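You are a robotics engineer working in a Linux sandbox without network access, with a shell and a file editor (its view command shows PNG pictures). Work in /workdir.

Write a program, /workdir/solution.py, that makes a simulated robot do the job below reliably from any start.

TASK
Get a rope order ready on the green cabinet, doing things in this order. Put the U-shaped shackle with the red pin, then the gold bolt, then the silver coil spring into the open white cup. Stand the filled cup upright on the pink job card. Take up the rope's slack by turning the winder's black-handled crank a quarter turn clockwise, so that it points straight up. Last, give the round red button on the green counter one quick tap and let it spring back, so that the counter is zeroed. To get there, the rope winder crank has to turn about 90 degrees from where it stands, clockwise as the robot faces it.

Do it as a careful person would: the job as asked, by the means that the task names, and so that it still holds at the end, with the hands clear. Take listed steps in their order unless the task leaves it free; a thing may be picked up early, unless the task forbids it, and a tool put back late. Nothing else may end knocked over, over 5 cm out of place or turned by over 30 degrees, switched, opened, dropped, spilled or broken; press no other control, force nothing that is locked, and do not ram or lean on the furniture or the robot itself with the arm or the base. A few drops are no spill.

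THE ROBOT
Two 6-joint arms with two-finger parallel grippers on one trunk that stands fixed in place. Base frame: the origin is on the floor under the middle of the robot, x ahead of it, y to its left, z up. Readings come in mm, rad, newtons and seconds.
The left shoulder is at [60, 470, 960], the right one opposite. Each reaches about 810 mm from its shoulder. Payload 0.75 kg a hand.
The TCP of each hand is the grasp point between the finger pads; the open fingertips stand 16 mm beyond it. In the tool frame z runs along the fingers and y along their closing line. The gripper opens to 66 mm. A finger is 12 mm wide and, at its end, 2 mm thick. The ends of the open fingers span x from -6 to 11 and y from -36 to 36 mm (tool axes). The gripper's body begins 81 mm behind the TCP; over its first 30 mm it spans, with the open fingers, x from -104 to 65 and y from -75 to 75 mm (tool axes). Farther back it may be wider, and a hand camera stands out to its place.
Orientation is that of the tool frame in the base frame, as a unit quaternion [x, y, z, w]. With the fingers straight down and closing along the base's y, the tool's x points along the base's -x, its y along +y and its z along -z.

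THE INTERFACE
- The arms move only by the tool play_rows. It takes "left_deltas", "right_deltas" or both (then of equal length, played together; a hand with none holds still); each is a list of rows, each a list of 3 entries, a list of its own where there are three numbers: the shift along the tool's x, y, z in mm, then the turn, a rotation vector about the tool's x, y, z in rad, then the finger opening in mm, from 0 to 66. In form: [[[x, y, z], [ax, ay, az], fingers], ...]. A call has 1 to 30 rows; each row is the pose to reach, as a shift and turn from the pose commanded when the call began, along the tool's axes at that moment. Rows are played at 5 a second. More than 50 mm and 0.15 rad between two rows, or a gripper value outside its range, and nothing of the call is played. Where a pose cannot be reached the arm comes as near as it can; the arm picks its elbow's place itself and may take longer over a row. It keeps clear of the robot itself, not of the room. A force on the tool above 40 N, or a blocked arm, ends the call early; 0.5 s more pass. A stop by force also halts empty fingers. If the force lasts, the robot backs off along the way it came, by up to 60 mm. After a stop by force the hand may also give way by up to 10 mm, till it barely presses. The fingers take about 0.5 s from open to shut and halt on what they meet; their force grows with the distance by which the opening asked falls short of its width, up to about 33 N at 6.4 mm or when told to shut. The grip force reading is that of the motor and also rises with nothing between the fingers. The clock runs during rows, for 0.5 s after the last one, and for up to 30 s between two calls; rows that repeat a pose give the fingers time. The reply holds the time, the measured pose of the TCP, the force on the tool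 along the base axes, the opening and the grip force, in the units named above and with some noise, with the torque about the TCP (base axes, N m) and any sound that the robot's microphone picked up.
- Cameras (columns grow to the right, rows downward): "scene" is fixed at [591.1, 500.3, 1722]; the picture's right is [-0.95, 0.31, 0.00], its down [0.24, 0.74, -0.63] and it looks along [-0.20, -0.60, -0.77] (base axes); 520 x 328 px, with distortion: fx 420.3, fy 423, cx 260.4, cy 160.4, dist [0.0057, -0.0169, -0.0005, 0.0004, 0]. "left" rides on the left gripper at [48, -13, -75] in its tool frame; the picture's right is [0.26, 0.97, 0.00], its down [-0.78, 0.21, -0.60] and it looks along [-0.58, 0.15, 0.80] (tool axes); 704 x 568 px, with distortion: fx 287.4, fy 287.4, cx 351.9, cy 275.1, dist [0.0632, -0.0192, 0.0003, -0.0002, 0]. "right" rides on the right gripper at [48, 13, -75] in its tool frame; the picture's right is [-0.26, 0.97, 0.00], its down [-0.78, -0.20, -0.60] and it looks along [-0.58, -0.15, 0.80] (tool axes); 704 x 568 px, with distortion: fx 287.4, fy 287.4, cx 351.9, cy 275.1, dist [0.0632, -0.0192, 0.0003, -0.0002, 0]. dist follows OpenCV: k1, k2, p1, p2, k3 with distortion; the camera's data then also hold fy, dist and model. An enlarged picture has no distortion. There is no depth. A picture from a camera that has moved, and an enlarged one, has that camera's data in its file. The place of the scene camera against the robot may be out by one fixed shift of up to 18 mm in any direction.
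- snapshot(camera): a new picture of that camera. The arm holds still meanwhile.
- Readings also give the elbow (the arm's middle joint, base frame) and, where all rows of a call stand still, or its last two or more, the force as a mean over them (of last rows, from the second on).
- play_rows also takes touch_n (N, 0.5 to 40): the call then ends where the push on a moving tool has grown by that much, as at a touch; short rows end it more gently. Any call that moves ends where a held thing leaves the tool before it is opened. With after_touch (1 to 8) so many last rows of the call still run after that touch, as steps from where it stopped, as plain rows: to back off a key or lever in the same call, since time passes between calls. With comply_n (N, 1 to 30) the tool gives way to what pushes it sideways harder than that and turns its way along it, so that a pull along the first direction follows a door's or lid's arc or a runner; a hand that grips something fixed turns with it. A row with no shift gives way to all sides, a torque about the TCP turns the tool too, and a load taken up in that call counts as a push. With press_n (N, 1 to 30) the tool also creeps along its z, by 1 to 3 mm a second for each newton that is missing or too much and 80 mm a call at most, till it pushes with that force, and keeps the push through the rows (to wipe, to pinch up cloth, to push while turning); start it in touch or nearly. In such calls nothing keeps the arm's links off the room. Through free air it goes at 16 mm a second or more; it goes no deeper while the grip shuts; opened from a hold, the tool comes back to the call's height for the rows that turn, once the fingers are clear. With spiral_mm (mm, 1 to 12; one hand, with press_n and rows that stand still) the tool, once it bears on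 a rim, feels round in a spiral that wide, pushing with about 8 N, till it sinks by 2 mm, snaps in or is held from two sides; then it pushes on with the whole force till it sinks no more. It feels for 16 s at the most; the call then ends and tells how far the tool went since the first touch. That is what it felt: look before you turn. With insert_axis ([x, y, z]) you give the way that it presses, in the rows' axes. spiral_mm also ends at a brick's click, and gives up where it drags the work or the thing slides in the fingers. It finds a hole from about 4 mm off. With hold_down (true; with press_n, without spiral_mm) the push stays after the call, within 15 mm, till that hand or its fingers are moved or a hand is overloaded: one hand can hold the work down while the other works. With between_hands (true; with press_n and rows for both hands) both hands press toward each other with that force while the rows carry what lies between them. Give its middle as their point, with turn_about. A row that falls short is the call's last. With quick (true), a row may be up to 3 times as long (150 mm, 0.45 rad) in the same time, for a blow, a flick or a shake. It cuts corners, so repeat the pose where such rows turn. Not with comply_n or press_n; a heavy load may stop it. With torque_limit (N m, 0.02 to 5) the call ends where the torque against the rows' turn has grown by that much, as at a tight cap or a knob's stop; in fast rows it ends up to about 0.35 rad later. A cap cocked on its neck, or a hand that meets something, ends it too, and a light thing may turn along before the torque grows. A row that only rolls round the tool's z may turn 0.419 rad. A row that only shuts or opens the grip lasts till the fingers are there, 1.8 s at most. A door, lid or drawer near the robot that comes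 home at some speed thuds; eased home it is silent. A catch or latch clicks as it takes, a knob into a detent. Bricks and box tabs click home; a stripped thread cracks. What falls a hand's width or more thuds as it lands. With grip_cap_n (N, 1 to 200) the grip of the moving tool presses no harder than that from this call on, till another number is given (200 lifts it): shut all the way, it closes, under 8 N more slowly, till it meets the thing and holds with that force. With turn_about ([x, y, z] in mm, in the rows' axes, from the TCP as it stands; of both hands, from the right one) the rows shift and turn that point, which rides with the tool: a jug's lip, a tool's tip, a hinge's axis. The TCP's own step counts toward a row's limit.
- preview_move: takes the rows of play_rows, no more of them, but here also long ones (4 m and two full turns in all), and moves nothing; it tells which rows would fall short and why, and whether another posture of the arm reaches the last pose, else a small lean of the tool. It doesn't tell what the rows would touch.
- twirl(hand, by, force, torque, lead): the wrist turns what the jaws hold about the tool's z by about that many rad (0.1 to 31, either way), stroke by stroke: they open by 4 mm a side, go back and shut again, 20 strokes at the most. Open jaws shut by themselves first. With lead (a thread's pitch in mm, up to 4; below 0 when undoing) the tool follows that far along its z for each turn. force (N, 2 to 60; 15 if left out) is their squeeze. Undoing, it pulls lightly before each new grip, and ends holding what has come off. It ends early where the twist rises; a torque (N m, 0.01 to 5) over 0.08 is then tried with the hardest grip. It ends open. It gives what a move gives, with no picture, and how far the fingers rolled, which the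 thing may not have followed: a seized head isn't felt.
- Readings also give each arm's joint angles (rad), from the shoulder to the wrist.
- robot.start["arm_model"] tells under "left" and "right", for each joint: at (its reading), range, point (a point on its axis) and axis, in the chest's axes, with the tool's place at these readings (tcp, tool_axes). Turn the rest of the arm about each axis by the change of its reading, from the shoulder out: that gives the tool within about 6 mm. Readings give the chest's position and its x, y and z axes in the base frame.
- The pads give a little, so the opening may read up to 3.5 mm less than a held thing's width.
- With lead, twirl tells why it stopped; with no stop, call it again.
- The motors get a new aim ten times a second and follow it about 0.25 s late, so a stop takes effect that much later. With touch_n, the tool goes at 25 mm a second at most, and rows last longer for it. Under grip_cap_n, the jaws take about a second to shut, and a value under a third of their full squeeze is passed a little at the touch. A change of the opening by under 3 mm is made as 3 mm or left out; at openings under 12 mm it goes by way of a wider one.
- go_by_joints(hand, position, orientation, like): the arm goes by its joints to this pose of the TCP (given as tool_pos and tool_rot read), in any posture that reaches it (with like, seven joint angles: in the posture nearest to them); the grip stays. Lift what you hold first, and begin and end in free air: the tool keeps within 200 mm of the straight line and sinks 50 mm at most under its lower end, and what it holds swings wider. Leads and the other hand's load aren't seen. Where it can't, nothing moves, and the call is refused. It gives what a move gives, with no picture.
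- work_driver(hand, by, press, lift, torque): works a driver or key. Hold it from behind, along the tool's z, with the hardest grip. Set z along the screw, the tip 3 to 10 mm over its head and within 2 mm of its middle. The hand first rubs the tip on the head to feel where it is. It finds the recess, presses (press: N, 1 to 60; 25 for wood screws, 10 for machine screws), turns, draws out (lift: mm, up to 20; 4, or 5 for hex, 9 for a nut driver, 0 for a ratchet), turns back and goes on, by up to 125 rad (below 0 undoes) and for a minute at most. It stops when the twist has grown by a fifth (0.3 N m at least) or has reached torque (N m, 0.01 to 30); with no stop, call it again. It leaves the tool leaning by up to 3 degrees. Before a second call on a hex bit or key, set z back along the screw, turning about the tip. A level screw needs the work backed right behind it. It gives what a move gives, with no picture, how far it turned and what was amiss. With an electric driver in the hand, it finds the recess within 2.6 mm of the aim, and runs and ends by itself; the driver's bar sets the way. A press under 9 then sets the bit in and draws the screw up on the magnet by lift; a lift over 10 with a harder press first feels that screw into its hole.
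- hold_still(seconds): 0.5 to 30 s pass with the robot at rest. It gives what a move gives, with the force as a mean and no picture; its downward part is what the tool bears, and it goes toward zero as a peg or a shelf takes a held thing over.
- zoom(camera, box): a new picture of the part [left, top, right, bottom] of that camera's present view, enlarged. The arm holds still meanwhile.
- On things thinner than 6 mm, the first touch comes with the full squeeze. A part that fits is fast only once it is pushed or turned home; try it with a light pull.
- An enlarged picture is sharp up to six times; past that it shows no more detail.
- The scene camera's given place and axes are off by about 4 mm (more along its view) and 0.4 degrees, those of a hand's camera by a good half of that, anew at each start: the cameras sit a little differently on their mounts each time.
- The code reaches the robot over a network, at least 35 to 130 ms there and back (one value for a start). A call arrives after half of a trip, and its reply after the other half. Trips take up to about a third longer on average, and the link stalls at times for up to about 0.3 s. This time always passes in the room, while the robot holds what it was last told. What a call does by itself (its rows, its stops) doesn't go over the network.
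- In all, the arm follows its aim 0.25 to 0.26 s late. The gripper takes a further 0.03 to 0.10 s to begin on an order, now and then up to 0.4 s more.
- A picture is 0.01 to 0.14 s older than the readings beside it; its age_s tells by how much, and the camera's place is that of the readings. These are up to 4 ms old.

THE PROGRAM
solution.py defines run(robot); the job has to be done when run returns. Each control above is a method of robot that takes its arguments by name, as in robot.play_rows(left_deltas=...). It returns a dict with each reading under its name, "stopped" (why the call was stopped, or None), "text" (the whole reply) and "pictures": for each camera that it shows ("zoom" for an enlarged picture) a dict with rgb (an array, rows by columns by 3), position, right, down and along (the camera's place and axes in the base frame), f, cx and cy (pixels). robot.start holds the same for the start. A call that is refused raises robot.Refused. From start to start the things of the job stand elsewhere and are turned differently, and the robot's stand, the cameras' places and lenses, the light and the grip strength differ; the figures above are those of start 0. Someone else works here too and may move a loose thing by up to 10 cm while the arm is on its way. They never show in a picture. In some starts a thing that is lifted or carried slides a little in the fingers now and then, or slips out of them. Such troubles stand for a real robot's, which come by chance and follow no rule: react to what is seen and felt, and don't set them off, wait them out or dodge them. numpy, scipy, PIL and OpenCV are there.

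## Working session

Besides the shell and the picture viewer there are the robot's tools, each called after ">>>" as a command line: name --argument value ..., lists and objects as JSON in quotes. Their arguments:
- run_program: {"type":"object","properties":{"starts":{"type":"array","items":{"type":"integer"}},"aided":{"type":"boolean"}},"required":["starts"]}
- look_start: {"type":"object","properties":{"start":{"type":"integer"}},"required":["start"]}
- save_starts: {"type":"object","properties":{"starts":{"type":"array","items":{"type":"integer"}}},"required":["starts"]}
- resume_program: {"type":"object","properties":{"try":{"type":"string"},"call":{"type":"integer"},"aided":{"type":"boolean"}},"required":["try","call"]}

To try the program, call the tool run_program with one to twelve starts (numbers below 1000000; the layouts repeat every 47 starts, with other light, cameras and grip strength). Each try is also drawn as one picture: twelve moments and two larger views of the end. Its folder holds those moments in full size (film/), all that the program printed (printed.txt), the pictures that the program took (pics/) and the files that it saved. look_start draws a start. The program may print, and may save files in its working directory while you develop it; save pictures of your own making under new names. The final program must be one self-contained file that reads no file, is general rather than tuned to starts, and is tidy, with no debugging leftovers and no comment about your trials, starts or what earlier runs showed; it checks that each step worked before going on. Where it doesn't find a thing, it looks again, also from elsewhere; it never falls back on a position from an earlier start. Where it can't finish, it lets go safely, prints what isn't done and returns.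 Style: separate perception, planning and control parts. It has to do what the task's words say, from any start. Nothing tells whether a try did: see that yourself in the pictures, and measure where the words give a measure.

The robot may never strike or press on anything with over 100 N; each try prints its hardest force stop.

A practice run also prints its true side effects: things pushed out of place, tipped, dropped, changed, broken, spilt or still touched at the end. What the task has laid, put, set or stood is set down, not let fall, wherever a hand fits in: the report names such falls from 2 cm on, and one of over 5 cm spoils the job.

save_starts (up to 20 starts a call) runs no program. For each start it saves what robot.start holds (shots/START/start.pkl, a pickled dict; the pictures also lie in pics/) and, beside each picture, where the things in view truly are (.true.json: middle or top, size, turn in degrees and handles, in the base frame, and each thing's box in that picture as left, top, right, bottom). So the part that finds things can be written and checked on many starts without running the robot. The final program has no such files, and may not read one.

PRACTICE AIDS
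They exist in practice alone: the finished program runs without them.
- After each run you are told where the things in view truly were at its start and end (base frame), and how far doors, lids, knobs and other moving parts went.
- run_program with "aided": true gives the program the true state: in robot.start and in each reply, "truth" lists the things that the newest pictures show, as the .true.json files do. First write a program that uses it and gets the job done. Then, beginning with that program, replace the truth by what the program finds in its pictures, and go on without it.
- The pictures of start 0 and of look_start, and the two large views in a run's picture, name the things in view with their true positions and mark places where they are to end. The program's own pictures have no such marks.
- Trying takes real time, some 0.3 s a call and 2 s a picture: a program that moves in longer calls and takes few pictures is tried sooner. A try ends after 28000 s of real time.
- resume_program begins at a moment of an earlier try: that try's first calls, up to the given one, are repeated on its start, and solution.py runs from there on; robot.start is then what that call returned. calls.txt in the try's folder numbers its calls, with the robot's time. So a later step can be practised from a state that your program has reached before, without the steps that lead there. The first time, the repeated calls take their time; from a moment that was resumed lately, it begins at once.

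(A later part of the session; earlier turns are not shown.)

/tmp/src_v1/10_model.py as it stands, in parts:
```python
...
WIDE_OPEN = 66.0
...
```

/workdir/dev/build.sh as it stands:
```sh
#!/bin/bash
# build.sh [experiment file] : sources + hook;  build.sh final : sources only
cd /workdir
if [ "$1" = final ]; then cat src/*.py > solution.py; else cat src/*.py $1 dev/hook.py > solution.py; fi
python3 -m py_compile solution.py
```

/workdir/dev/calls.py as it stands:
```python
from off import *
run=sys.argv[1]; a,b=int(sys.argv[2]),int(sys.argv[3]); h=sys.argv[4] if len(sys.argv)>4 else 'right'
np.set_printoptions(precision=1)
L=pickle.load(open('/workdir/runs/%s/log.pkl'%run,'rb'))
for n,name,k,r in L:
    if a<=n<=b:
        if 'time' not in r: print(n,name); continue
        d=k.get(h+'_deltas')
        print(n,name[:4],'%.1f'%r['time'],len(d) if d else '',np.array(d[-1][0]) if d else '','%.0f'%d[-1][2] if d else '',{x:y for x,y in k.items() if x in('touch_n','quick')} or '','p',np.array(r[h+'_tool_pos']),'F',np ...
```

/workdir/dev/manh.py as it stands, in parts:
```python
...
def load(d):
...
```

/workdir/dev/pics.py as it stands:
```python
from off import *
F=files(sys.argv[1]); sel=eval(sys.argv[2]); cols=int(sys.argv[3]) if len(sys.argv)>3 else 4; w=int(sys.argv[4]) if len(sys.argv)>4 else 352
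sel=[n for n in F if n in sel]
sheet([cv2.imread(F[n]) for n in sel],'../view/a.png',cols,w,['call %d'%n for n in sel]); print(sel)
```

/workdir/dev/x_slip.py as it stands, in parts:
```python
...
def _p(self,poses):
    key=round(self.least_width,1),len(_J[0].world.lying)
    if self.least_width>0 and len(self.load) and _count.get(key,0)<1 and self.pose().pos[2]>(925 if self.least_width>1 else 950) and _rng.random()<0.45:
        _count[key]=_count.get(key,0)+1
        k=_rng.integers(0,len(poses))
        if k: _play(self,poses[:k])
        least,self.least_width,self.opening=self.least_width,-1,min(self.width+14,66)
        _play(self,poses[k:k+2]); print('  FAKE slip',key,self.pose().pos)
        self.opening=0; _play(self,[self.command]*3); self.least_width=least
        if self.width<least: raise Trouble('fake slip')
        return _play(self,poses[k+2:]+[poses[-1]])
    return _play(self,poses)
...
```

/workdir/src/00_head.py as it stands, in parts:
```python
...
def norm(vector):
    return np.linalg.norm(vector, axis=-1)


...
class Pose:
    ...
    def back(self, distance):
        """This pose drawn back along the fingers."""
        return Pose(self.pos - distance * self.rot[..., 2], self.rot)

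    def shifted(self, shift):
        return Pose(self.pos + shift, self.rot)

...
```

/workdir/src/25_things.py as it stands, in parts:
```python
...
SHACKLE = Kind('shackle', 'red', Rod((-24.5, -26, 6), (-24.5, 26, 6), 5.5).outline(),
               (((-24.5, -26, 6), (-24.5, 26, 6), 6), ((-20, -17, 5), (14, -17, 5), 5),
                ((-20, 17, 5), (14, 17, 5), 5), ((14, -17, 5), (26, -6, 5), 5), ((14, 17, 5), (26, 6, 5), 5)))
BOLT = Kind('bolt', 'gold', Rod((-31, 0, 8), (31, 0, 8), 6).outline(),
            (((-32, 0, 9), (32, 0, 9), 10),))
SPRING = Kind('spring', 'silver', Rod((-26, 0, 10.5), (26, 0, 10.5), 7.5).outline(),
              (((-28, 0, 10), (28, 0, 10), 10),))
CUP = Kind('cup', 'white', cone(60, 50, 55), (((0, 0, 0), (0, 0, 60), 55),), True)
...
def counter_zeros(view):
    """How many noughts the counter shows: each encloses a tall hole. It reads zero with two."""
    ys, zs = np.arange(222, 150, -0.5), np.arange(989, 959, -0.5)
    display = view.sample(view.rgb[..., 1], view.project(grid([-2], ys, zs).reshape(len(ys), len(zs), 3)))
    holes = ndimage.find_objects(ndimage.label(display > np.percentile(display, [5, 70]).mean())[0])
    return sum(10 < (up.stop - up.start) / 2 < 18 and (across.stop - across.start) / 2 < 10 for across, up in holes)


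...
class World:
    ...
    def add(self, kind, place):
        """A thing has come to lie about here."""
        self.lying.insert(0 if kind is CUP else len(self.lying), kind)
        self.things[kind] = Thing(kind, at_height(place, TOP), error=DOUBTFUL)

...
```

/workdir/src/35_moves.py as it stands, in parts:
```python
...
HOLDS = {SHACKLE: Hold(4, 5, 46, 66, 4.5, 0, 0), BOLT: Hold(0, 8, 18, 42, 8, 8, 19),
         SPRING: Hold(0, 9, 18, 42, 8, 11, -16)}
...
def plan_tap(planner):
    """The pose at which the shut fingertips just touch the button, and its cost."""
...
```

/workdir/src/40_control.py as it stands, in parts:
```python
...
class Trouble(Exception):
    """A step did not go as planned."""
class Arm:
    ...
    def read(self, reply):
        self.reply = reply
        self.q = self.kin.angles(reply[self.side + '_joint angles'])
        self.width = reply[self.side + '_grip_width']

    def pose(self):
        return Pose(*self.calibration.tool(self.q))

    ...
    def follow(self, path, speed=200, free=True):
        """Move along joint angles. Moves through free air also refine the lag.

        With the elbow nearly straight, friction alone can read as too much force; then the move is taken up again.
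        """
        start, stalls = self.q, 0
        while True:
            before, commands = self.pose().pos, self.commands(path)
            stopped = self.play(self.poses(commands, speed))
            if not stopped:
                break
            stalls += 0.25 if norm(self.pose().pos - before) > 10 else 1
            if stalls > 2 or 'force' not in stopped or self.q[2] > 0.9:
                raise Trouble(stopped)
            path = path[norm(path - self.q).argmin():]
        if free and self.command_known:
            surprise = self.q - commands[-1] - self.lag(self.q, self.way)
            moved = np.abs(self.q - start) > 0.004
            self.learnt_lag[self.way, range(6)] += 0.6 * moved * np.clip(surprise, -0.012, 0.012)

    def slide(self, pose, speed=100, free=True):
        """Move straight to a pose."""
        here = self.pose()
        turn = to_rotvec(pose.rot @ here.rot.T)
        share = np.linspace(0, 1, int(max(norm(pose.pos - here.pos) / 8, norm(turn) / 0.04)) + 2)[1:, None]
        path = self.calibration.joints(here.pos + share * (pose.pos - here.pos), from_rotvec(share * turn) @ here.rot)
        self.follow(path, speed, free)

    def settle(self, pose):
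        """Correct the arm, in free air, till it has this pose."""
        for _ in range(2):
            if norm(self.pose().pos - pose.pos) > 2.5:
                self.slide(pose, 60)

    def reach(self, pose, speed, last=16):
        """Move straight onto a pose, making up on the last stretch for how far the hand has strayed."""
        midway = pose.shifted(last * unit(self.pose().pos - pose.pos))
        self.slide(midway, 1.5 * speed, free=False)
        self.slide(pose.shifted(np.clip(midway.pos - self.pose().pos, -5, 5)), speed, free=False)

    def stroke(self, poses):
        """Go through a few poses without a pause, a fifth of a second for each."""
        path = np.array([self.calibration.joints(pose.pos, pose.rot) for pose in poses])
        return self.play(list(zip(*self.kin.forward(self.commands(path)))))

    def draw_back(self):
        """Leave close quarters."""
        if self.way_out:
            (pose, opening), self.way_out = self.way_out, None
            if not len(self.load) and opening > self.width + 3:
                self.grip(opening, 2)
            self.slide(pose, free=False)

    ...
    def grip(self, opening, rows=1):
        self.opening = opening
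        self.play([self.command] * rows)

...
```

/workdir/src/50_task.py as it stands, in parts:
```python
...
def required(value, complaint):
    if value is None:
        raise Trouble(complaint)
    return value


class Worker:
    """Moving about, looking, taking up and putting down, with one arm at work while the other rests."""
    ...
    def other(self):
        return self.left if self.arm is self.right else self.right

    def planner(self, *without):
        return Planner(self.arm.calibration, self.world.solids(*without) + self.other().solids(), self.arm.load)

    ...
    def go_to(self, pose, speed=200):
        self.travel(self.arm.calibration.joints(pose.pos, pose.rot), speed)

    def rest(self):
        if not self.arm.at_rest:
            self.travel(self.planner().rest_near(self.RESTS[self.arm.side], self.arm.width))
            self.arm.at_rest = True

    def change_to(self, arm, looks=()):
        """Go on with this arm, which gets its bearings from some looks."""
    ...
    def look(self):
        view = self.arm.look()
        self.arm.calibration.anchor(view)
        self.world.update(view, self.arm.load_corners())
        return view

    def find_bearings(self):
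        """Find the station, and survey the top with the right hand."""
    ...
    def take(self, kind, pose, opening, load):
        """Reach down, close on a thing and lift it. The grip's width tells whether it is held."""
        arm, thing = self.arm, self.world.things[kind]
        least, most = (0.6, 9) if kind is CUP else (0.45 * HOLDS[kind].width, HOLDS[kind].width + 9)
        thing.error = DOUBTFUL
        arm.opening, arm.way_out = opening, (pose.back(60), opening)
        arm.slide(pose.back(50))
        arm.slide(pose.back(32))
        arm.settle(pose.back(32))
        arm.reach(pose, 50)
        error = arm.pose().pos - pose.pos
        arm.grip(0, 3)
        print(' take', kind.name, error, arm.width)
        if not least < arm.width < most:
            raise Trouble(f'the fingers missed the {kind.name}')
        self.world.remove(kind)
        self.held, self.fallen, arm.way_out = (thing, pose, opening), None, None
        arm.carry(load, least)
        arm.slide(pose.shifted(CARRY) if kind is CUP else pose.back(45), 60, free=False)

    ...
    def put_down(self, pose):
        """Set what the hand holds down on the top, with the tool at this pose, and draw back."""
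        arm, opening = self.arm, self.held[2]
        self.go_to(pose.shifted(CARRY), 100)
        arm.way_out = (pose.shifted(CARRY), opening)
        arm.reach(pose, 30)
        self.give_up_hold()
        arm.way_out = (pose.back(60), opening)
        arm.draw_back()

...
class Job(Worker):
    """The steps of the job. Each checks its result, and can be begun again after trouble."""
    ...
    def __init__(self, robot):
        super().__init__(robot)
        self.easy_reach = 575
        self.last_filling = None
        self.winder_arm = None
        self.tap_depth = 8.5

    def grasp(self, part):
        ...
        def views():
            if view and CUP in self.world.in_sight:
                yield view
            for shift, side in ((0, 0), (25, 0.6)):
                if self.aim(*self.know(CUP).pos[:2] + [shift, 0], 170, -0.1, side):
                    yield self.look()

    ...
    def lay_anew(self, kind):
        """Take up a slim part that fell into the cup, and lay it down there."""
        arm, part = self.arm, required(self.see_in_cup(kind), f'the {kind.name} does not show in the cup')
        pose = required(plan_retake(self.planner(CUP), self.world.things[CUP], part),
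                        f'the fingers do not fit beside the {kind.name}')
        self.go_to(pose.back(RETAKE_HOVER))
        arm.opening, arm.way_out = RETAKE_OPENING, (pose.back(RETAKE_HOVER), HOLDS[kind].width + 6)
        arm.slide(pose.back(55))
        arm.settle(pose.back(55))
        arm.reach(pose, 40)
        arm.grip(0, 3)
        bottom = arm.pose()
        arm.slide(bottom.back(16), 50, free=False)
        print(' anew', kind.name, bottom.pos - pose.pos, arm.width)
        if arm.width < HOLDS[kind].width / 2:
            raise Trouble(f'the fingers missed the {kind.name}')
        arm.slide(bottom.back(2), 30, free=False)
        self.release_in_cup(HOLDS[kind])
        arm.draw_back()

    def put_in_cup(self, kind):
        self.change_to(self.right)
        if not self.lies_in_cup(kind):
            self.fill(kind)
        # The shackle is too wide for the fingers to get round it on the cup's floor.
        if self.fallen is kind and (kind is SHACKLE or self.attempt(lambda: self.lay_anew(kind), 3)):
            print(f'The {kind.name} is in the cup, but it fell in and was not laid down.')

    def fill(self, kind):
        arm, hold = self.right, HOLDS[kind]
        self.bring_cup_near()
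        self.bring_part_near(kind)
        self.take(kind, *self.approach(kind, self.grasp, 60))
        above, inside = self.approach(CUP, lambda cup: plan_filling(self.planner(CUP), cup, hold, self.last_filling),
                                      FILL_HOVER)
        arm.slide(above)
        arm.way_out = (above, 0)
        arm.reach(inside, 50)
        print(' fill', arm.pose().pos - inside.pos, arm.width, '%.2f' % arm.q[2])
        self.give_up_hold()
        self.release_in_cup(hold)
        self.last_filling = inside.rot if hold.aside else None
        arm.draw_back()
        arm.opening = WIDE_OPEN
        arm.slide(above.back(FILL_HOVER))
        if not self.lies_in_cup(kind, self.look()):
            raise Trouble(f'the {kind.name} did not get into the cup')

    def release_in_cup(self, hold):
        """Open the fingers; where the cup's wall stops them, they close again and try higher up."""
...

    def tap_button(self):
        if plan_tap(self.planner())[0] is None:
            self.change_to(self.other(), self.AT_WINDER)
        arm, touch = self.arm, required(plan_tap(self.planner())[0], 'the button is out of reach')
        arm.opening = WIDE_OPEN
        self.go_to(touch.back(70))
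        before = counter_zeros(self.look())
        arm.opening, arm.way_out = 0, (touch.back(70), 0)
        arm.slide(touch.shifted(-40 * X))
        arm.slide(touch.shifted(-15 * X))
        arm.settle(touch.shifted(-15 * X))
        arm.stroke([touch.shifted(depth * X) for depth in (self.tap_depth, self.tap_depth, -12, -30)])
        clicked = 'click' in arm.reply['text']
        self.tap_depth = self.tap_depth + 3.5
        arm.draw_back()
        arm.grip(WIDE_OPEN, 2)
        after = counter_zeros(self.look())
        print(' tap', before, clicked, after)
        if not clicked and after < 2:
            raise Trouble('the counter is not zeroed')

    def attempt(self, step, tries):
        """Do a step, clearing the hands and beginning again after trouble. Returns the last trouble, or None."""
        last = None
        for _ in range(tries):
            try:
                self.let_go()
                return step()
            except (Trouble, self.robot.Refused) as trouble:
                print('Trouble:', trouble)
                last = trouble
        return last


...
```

```bash
cd /workdir/dev; W=60 python3 calls.py 028_start31 13 28; python3 - <<'E'
import pickle,numpy as np
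V=pickle.load(open('/workdir/runs/028_start31/views.pkl','rb'))
for v in V[:9]: print(v['call'],[(k,)+tuple(int(x) for x in v['after'][k][0][:2])+(round(v['after'][k][2],1),round(v['after'][k][3],2),k in v['in_sight']) for k in ('cup',) if k in v['after']], v['station'].round(1), round(v['doubt'],1))
E
python3 pics.py 028_start31 "range(12,30)" 3 450
```

```text
13 play 16.7 11 [  30.8 -182.1   77.4] 66  p [ 577.7 -227.9 1016.6] F [-16.6  -8.5  -3.6] w 66.0 q3 0.99 
14 play 17.5 1 [0. 0. 0.] 66  p [ 578.3 -228.  1016. ] F [-18.8  -9.2  -5.2] w 66.0 q3 0.98 
15 snapshot
16 play 18.9 2 [ 5.4 -0.9 38.4] 24  p [ 590.7 -227.8  982.6] F [2.9 1.5 6.2] w 24.1 q3 1.02 
17 play 19.6 1 [ 1.9  1.5 17.1] 24  p [ 595.3 -227.7  965.1] F [-5.9 -1.9  2.8] w 24.1 q3 1.02 
18 play 20.6 2 [-0.2 -0.4 15.4] 24  p [ 601.6 -227.4  953. ] F [2.2 1.7 6.8] w 24.1 q3 1.03 
19 play 21.6 2 [ 1.7  1.  17.7] 24  p [ 606.3 -226.4  933.2] F [-9.5 -4.9  1.7] w 24.1 q3 1.03 
20 play 22.9 3 [0. 0. 0.] 0  p [ 607.2 -227.1  932.9] F [-6.7 -3.3  1.3] w 0.0 q3 1.03 
21 play 24.1 2 [0. 0. 0.] 24  p [ 608.3 -227.3  932.8] F [2.2 1.6 4.6] w 24.1 q3 1.03 
22 play 25.6 5 [-11.3   1.3 -86.3] 24  p [ 586.1 -227.7  990.7] F [ 1.6 -0.5 -7.8] w 24.1 q3 1.01 
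23 play 27.4 6 [  37.    -0.5 -115.4] 66  p [ 510.5 -221.3 1091.3] F [16.2  9.2  5.9] w 65.8 q3 1.19 
24 play 28.2 1 [0. 0. 0.] 66  p [ 509.6 -220.8 1090.7] F [15.6  8.4  3.6] w 65.8 q3 1.20 
25 snapshot
26 play 31.4 11 [176.  -81.6  74.9] 66  p [ 441.7 -359.5  956.6] F [14.7  4.1 -1.3] w 65.8 q3 1.71 
27 play 32.1 1 [0. 0. 0.] 66  p [ 441.6 -359.6  956.6] F [12.7  4.2 -1.2] w 65.8 q3 1.71 
28 snapshot
0 [('cup', 97, -190, 7.5, 1.0, True)] [515.8  13.2   0.7] 1.6
6 [('cup', 96, -189, 6.5, 1.0, True)] [515.8  13.2   0.7] 1.7
9 [('cup', 96, -189, 5.6, 1.0, True)] [515.8  13.2   0.7] 1.7
12 [('cup', 96, -189, 5.6, 0.97, True)] [515.8  13.2   0.7] 1.6
15 [('cup', 96, -189, 5.5, 0.85, True)] [5.157e+02 1.320e+01 5.000e-01] 1.4
25 [('cup', 12, -164, 5.0, 0.9, True)] [5.157e+02 1.320e+01 3.000e-01] 0.9
28 [('cup', 12, -164, 5.0, 0.9, False)] [515.3  12.8   1. ] 1.1
40 [('cup', 13, -165, 3.4, 1.0, True)] [515.3  12.9   1. ] 0.9
43 [('cup', 12, -164, 4.5, 0.96, True)] [515.5  13.    1.1] 0.9
[12, 15, 25, 28]
```

View /workdir/view/a.png

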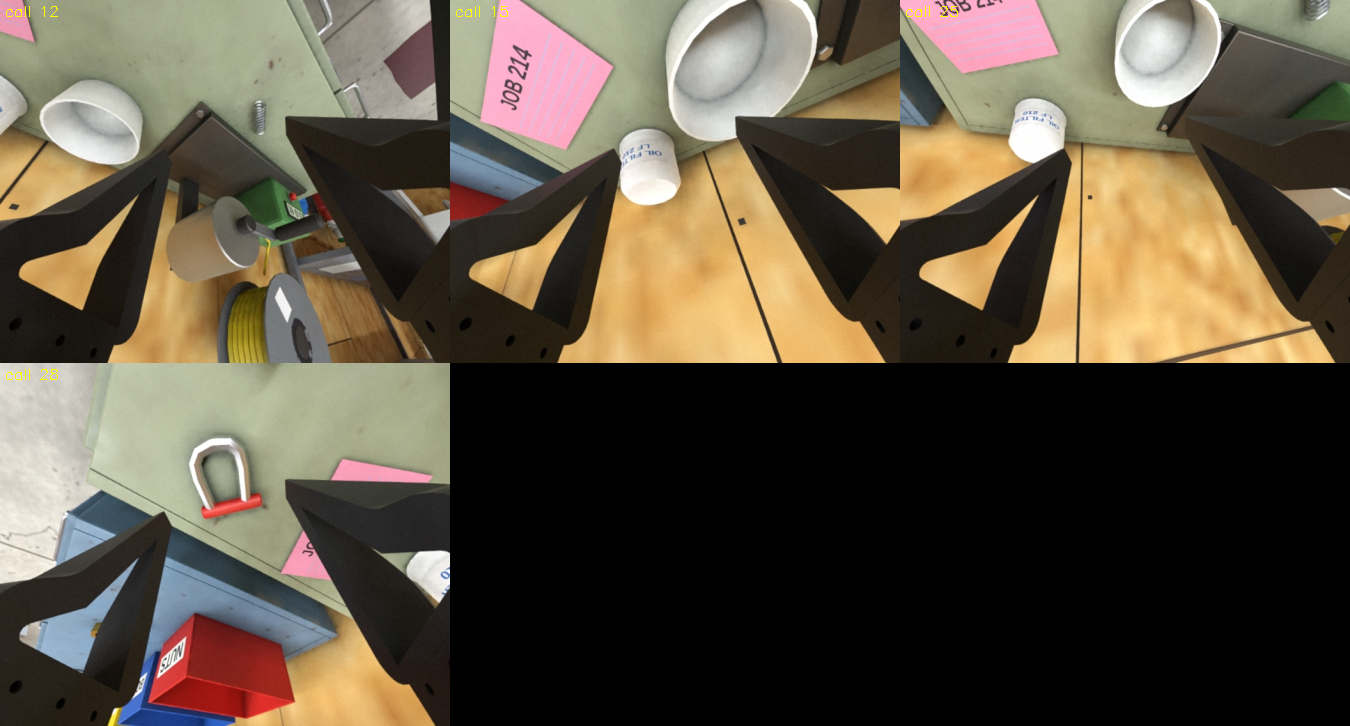

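```bash
cd /workdir; sed -i 's/arm.slide(bottom.back(16), 50, free=False)/arm.slide(bottom.back(55), 60, free=False)/; s/        arm.slide(bottom.back(2), 30, free=False)/        arm.reach(bottom.back(2), 40)/' src/50_task.py; cat > dev/x_slip2.py <<'E'

_ap=Worker.approach; _done=set()
def _a(self,kind,plan,d):
    r=_ap(self,kind,plan,d)
    if kind is CUP and self.held and self.held[0].kind is BOLT and not _done:
        _done.add(1); arm=self.arm; arm.slide(r[0].shifted(-12*r[0].rot[:,1]))
        least,arm.least_width=arm.least_width,-1
        arm.grip(32,2); arm.grip(0,3); arm.least_width=least; raise Trouble('fake slip')
    return r
Worker.approach=_a
def run(robot):
    job=Job(robot); job.find_bearings()
    for kind in (SHACKLE,BOLT,SPRING): job.attempt(lambda: job.put_in_cup(kind), 4)
    job.attempt(job.stand_cup_on_card,3); job.rest()
E
dev/build.sh dev/x_slip2.py && echo ok
```

```text
ok
```

>>> run_program --starts '[13,32]'

```text
start 13: the program ran to its end; ended at 128 s after 112 calls; force stops 0; side effects: none; picture: runs/029_start13/film.png
truly, at the start (base frame, mm): shackle middle [430.0, -327.0, 885.0], turned 107.0 degrees; stain cup middle [516.0, -196.0, 910.0], turned -174.0 degrees; hex bolt middle [379.0, -244.0, 891.0], turned 19.0 degrees; coil spring middle [440.0, -53.0, 889.0], turned 26.0 degrees; index card middle [530.0, -319.0, 881.0], turned 90.0 degrees; rope winder crank middle [584.0, 62.0, 1050.0], turned to 90.0 degrees (shut 0.0, open 360.0); counter reset button middle [511.0, 245.0, 935.0], slid to -0.0 (shut 0.0, open 6.0); rope reel middle [630.0, 250.0, 1180.0], turned to 55.8 degrees (shut 0.0, open 360.0); stock spares drawer middle [462.0, -243.0, 778.0], slid to 0.0 (shut 0.0,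 open 288.0); stock drivers drawer middle [462.0, 0.0, 778.0], slid to 0.0 (shut 0.0, open 288.0); screwdriver middle [461.0, 94.0, 746.0], turned 0.0 degrees; new oil filter middle [650.0, -319.0, 917.0], turned -90.0 degrees; screwdriver middle [497.0, -51.0, 746.0], turned 21.0 degrees; stock pliers drawer middle [462.0, 243.0, 778.0], slid to 0.0 (shut 0.0, open 288.0)
truly, at the end (base frame, mm): shackle middle [538.0, -326.0, 892.0], turned 14.0 degrees; stain cup middle [535.0, -326.0, 912.0], turned 166.0 degrees; hex bolt middle [532.0, -320.0, 907.0], turned -57.0 degrees; coil spring middle [540.0, -338.0, 926.0], turned -16.0 degrees; index card middle [536.0, -317.0, 881.0], turned 90.0 degrees; rope winder crank middle [584.0, 62.0, 1050.0], turned to 90.0 degrees (shut 0.0, open 360.0); counter reset button middle [511.0, 245.0, 935.0], slid to -0.0 (shut 0.0, open 6.0); hex nut middle [456.0, -562.0, 886.0], turned -81.0 degrees; hex nut middle [420.0, -600.0, 886.0], turned -108.0 degrees; stock spares drawer middle [462.0, -243.0, 778.0], slid to 0.0 (shut 0.0, open 288.0); rope reel middle [630.0, 250.0, 1180.0], turned to 55.8 degrees (shut 0.0, open 360.0); new oil filter middle [650.0, -319.0, 917.0], turned -90.0 degrees; hex nut middle [460.0, -628.0, 886.0], turned -70.0 degrees; stock pliers drawer middle [462.0, 243.0, 778.0], slid to 0.0 (shut 0.0, open 288.0); organizer m4 drawer middle [646.0, -507.0, 1229.0], slid to -0.0 (shut 0.0, open 116.0); nut bin middle [600.0, -550.0, 917.0], turned -90.0 degrees
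truly, parts that move: rope winder crank turns from 0 (shut) to 360 (open) degrees: 90 at the start, 90 to 90 on the way, 90 at the end; counter reset button slides from 0 (shut) to 6 (open) mm: -0 at the start, -0 to -0 on the way, -0 at the end; rope reel turns from 0 (shut) to 360 (open) degrees: 55.8 at the start, 55.8 to 55.8 on the way, 55.8 at the end; stock spares drawer slides from 0 (shut) to 288 (open) mm: 0 at the start, 0 to 0 on the way, 0 at the end; stock drivers drawer slides from 0 (shut) to 288 (open) mm: 0 at the start, 0 to 0 on the way, 0 at the end; stock pliers drawer slides from 0 (shut) to 288 (open) mm: 0 at the start, 0 to 0 on the way, 0 at the end; organizer m4 drawer slides from 0 (shut) to 116 (open) mm: -0 at the start, -0 to -0 on the way, -0 at the end; stock bits drawer slides from 0 (shut) to 288 (open) mm: 0 at the start, 0 to 0 on the way, 0 at the end
 take shackle [0.  0.4 0.8] 46.2
 fill [0.3 0.4 0.5] 46.2 1.26
 take bolt [-0.4 -0.7  1.1] 18.2
Trouble: fake slip
 anew bolt [0.5 0.2 1.4] 21.2
 take spring [-0.1  0.6  0.8] 18.0
 fill [ 4.3  0.8 16.5] 18.0 1.26
 card [-14.5 125.5   0. ] [0. 0. 0.]
 take cup [ 0.3  0.1 -4. ] 1.9
 card [ 0.5 -9.5  0. ] [0. 0. 0.]

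start 32: the program ran to its end; ended at 161 s after 139 calls; force stops 0; side effects: none; picture: runs/029_start32/film.png
truly, at the start (base frame, mm): shackle middle [391.0, -359.0, 885.0], turned 42.0 degrees; stain cup middle [603.0, -152.0, 910.0], turned 101.0 degrees; hex bolt middle [383.0, -204.0, 891.0], turned -163.0 degrees; coil spring middle [397.0, -66.0, 889.0], turned 36.0 degrees; index card middle [523.0, -354.0, 881.0], turned 120.0 degrees; rope winder crank middle [584.0, 12.0, 1050.0], turned to 90.0 degrees (shut 0.0, open 360.0); counter reset button middle [511.0, 195.0, 935.0], slid to -0.0 (shut 0.0, open 6.0); rope reel middle [630.0, 200.0, 1180.0], turned to 55.8 degrees (shut 0.0, open 360.0); stock pliers drawer middle [462.0, 193.0, 778.0], slid to 0.0 (shut 0.0, open 288.0); screwdriver middle [461.0, 44.0, 746.0], turned 0.0 degrees; stock drivers drawer middle [462.0, -50.0, 778.0], slid to 0.0 (shut 0.0, open 288.0); screwdriver middle [497.0, -101.0, 746.0], turned 21.0 degrees
truly, at the end (base frame, mm): shackle middle [530.0, -353.0, 892.0], turned 8.0 degrees; stain cup middle [530.0, -355.0, 912.0], turned 76.0 degrees; hex bolt middle [542.0, -339.0, 906.0], turned 148.0 degrees; coil spring middle [539.0, -383.0, 896.0], turned 20.0 degrees; index card middle [523.0, -354.0, 881.0], turned 120.0 degrees; rope winder crank middle [584.0, 12.0, 1050.0], turned to 90.0 degrees (shut 0.0, open 360.0); counter reset button middle [511.0, 195.0, 935.0], slid to -0.0 (shut 0.0, open 6.0); hex nut middle [456.0, -612.0, 886.0], turned -81.0 degrees; rope reel middle [630.0, 200.0, 1180.0], turned to 55.8 degrees (shut 0.0, open 360.0); hex nut middle [420.0, -650.0, 886.0], turned -108.0 degrees; stock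 spares drawer middle [462.0, -293.0, 778.0], slid to 0.0 (shut 0.0, open 288.0); new oil filter middle [650.0, -342.0, 917.0], turned -90.0 degrees; stock pliers drawer middle [462.0, 193.0, 778.0], slid to 0.0 (shut 0.0, open 288.0); hex nut middle [460.0, -678.0, 886.0], turned -70.0 degrees; nut bin middle [600.0, -600.0, 917.0], turned -90.0 degrees; stock bits drawer middle [462.0, -607.0, 778.0], slid to 0.0 (shut 0.0, open 288.0)
truly, parts that move: rope winder crank turns from 0 (shut) to 360 (open) degrees: 90 at the start, 90 to 90 on the way, 90 at the end; counter reset button slides from 0 (shut) to 6 (open) mm: -0 at the start, -0 to -0 on the way, -0 at the end; rope reel turns from 0 (shut) to 360 (open) degrees: 55.8 at the start, 55.8 to 55.8 on the way, 55.8 at the end; stock pliers drawer slides from 0 (shut) to 288 (open) mm: 0 at the start, 0 to 0 on the way, 0 at the end; stock drivers drawer slides from 0 (shut) to 288 (open) mm: 0 at the start, 0 to 0 on the way, 0 at the end; stock spares drawer slides from 0 (shut) to 288 (open) mm: 0 at the start, 0 to 0 on the way, 0 at the end; stock bits drawer slides from 0 (shut) to 288 (open) mm: 0 at the start, 0 to 0 on the way, 0 at the end; stock brushes drawer slides from 0 (shut) to 288 (open) mm: 0 at the start, 0 to 0 on the way, 0 at the end
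 take cup [-0.7  0.5 -1. ] 5.0
 take shackle [ 0.6 -0.2  1.4] 46.0
 fill [-1.5  1.5  0.1] 46.0 1.08
 take bolt [-0.3  0.   0.8] 18.2
Trouble: fake slip
 anew bolt [2.7 0.6 4.6] 21.2
 take spring [0.2 0.4 1. ] 18.0
 fill [ 0.6 -1.   1.3] 18.0 1.22
 card [  8.  166.5   0. ] [0. 0. 0.]
 take cup [ 0.5 -0.6 -0.4] 3.8
 card [ 9.  -1.5  0. ] [0. 0. 0.]
```

```bash
cd /workdir; cp -r src /tmp/src_v2; python3 - <<'E'
import re
p='src/40_control.py'; s=open(p).read()
s=s.replace('''        With the elbow nearly straight, friction alone can read as too much force; then the move is taken up again.
''','''        The move is taken up again after a harmless stop: where a thing that was let go has left the fingers, or
        where, with the elbow nearly straight, friction alone reads as too much force.
''')
s=s.replace('''            if stalls > 2 or 'force' not in stopped or self.q[2] > 0.9:
''','''            harmless = ('left the tool' in stopped and not len(self.load)) or ('force' in stopped and self.q[2] < 0.9)
            if stalls > 2 or not harmless:
''')
s=s.replace('''    def stroke(self, poses):''','''    def lower(self, pose, speed):
        """Reach for a pose with a load, which may touch down a little sooner."""
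        try:
            self.reach(pose, speed)
        except Trouble:
            if 'force' not in (self.reply['stopped'] or '') or norm(self.pose().pos - pose.pos) > 22:
                raise

    def stroke(self, poses):''')
open(p,'w').write(s)

p='src/50_task.py'; s=open(p).read()
s=re.sub(r" *print\(' (take|fill|wedged|card|wound|tap|anew)'.*\n","",s)
s=s.replace("        error = arm.pose().pos - pose.pos\n","")
s=s.replace("        arm.reach(pose, 30)\n","        arm.lower(pose, 30)\n").replace("        arm.reach(inside, 50)\n","        arm.lower(inside, 50)\n")
old=s[s.index("        arm.slide(bottom.back(55), 60, free=False)"):s.index("        self.release_in_cup(HOLDS[kind])")]
new='''        arm.slide(bottom.back(55), 60, free=False)
        if arm.width > HOLDS[kind].width / 2:
            arm.lower(bottom.back(2), 40)
        if arm.width <= HOLDS[kind].width / 2:
            raise Trouble(f'the fingers did not hold the {kind.name}')
'''
s=s.replace(old,new)
old=s[s.index("    def tap_button("):s.index("    def attempt(")]
new='''    def tap_button(self):
        """Tap once. The button's click or the noughts on the counter show that it took."""
        if self.clicked:
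            return
        if plan_tap(self.planner())[0] is None:
            self.change_to(self.other(), self.AT_WINDER)
        arm, touch = self.arm, required(plan_tap(self.planner())[0], 'the button is out of reach')
        arm.opening = WIDE_OPEN
        self.go_to(touch.back(70))
        self.look()
        arm.opening, arm.way_out = 0, (touch.back(70), 0)
        arm.slide(touch.shifted(-40 * X))
        arm.slide(touch.shifted(-15 * X))
        arm.settle(touch.shifted(-15 * X))
        arm.stroke([touch.shifted(depth * X) for depth in (self.tap_depth, self.tap_depth, -12, -30)])
        self.clicked, self.tap_depth = 'click' in arm.reply['text'], min(self.tap_depth + 3.5, 16)
        arm.draw_back()
        arm.grip(WIDE_OPEN, 2)
        if counter_zeros(self.look()) < 2 and not self.clicked:
            raise Trouble('the counter is not zeroed')

'''
s=s.replace(old,new)
s=s.replace("        self.tap_depth = 8.5\n","        self.tap_depth, self.clicked = 8.5, False\n")
open(p,'w').write(s)
E
grep -n "print(" src/*; awk 'length>120 {print FILENAME": "FNR": "length}' src/*; python3 -m pyflakes --version; python3 -m pycodestyle --version; grep -h "stopped" runs/019_start40/printed.txt | head -3
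```

```text
src/50_task.py:293:            print(f'The {kind.name} is in the cup, but it fell in and was not laid down.')
src/50_task.py:438:                print('Trouble:', trouble)
src/50_task.py:451:            print('Not done:', '; '.join(name for name, _ in steps[number:]))
src/50_task.py:454:        print('Not done: draw the hand back')
src/25_things.py: 138: 122
src/25_things.py: 192: 122
src/35_moves.py: 28: 123
src/35_moves.py: 75: 121
src/35_moves.py: 95: 123
src/35_moves.py: 133: 122
src/35_moves.py: 143: 122
   [call 29 stopped: stopped in row 3 (left hand): the force on the tool passed its limit at 40 N (the readings are from after the stop); the commanded pose is now the mea]
   [call 30 stopped: stopped in row 5 (left hand): the force on the tool passed its limit at 40 N (the readings are from after the stop); the commanded pose is now the mea]
   [call 31 stopped: stopped in row 5 (left hand): the force on the tool passed its limit at 40 N (the readings are from after the stop); the commanded pose is now the mea]
python3.13: No module named pyflakes
python3.13: No module named pycodestyle
```

```bash
cd /workdir; ls; ls src dev runs | head -100; wc -l src/*; cat dev/build.sh
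```

```text
__pycache__
dev
pics
runs
shots
solution.py
src
start0
view
dev:
ba.py
ba_0.pkl
ba_3.pkl
ba_3.txt
ba_6.pkl
ba_6.txt
base.py
build.sh
cache.py
calls.py
common.py
dbg.py
fing.py
fitm.py
hook.py
hough.py
jumps.py
kin.py
lag.py
lag2.py
manh.py
off.py
ortho.py
pics.py
reach.py
rel.py
shape.py
sheet.py
st_err.py
summ.py
t1.py
t10.py
t11.py
t12.py
t13.py
t14.py
t15.py
t16.py
t17.py
t18.py
t19.py
t2.py
t20.py
t21.py
t22.py
t23.py
t24.py
t25.py
t26.py
t27.py
t3.py
t4.py
t5.py
t6.py
t7.py
t8.py
t9.py
taps.py
vw.py
x_anew.py
x_collect.py
x_dyn.py
x_fill.py
x_move.py
x_shape.py
x_slip.py
x_slip2.py
x_survey.py
x_u.py

runs:
004_start0
005_start0
005_start3
005_start6
006_start0
007_start0
008_start1
008_start16
008_start40
009_start14
009_start21
009_start26
009_start30
009_start37
009_start4
009_start46
009_start9
010_start0
010_start1
011_start0
012_start0
013_start0
014_start0
015_start1
015_start2
015_start3
015_start4
016_start4
  123 src/00_head.py
   88 src/10_model.py
  333 src/20_calib.py
  278 src/25_things.py
  147 src/30_plan.py
  181 src/35_moves.py
  169 src/40_control.py
  454 src/50_task.py
 1773 total
#!/bin/bash
# build.sh [experiment file] : sources + hook;  build.sh final : sources only
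cd /workdir
if [ "$1" = final ]; then cat src/*.py > solution.py; else cat src/*.py $1 dev/hook.py > solution.py; fi
python3 -m py_compile solution.py
```

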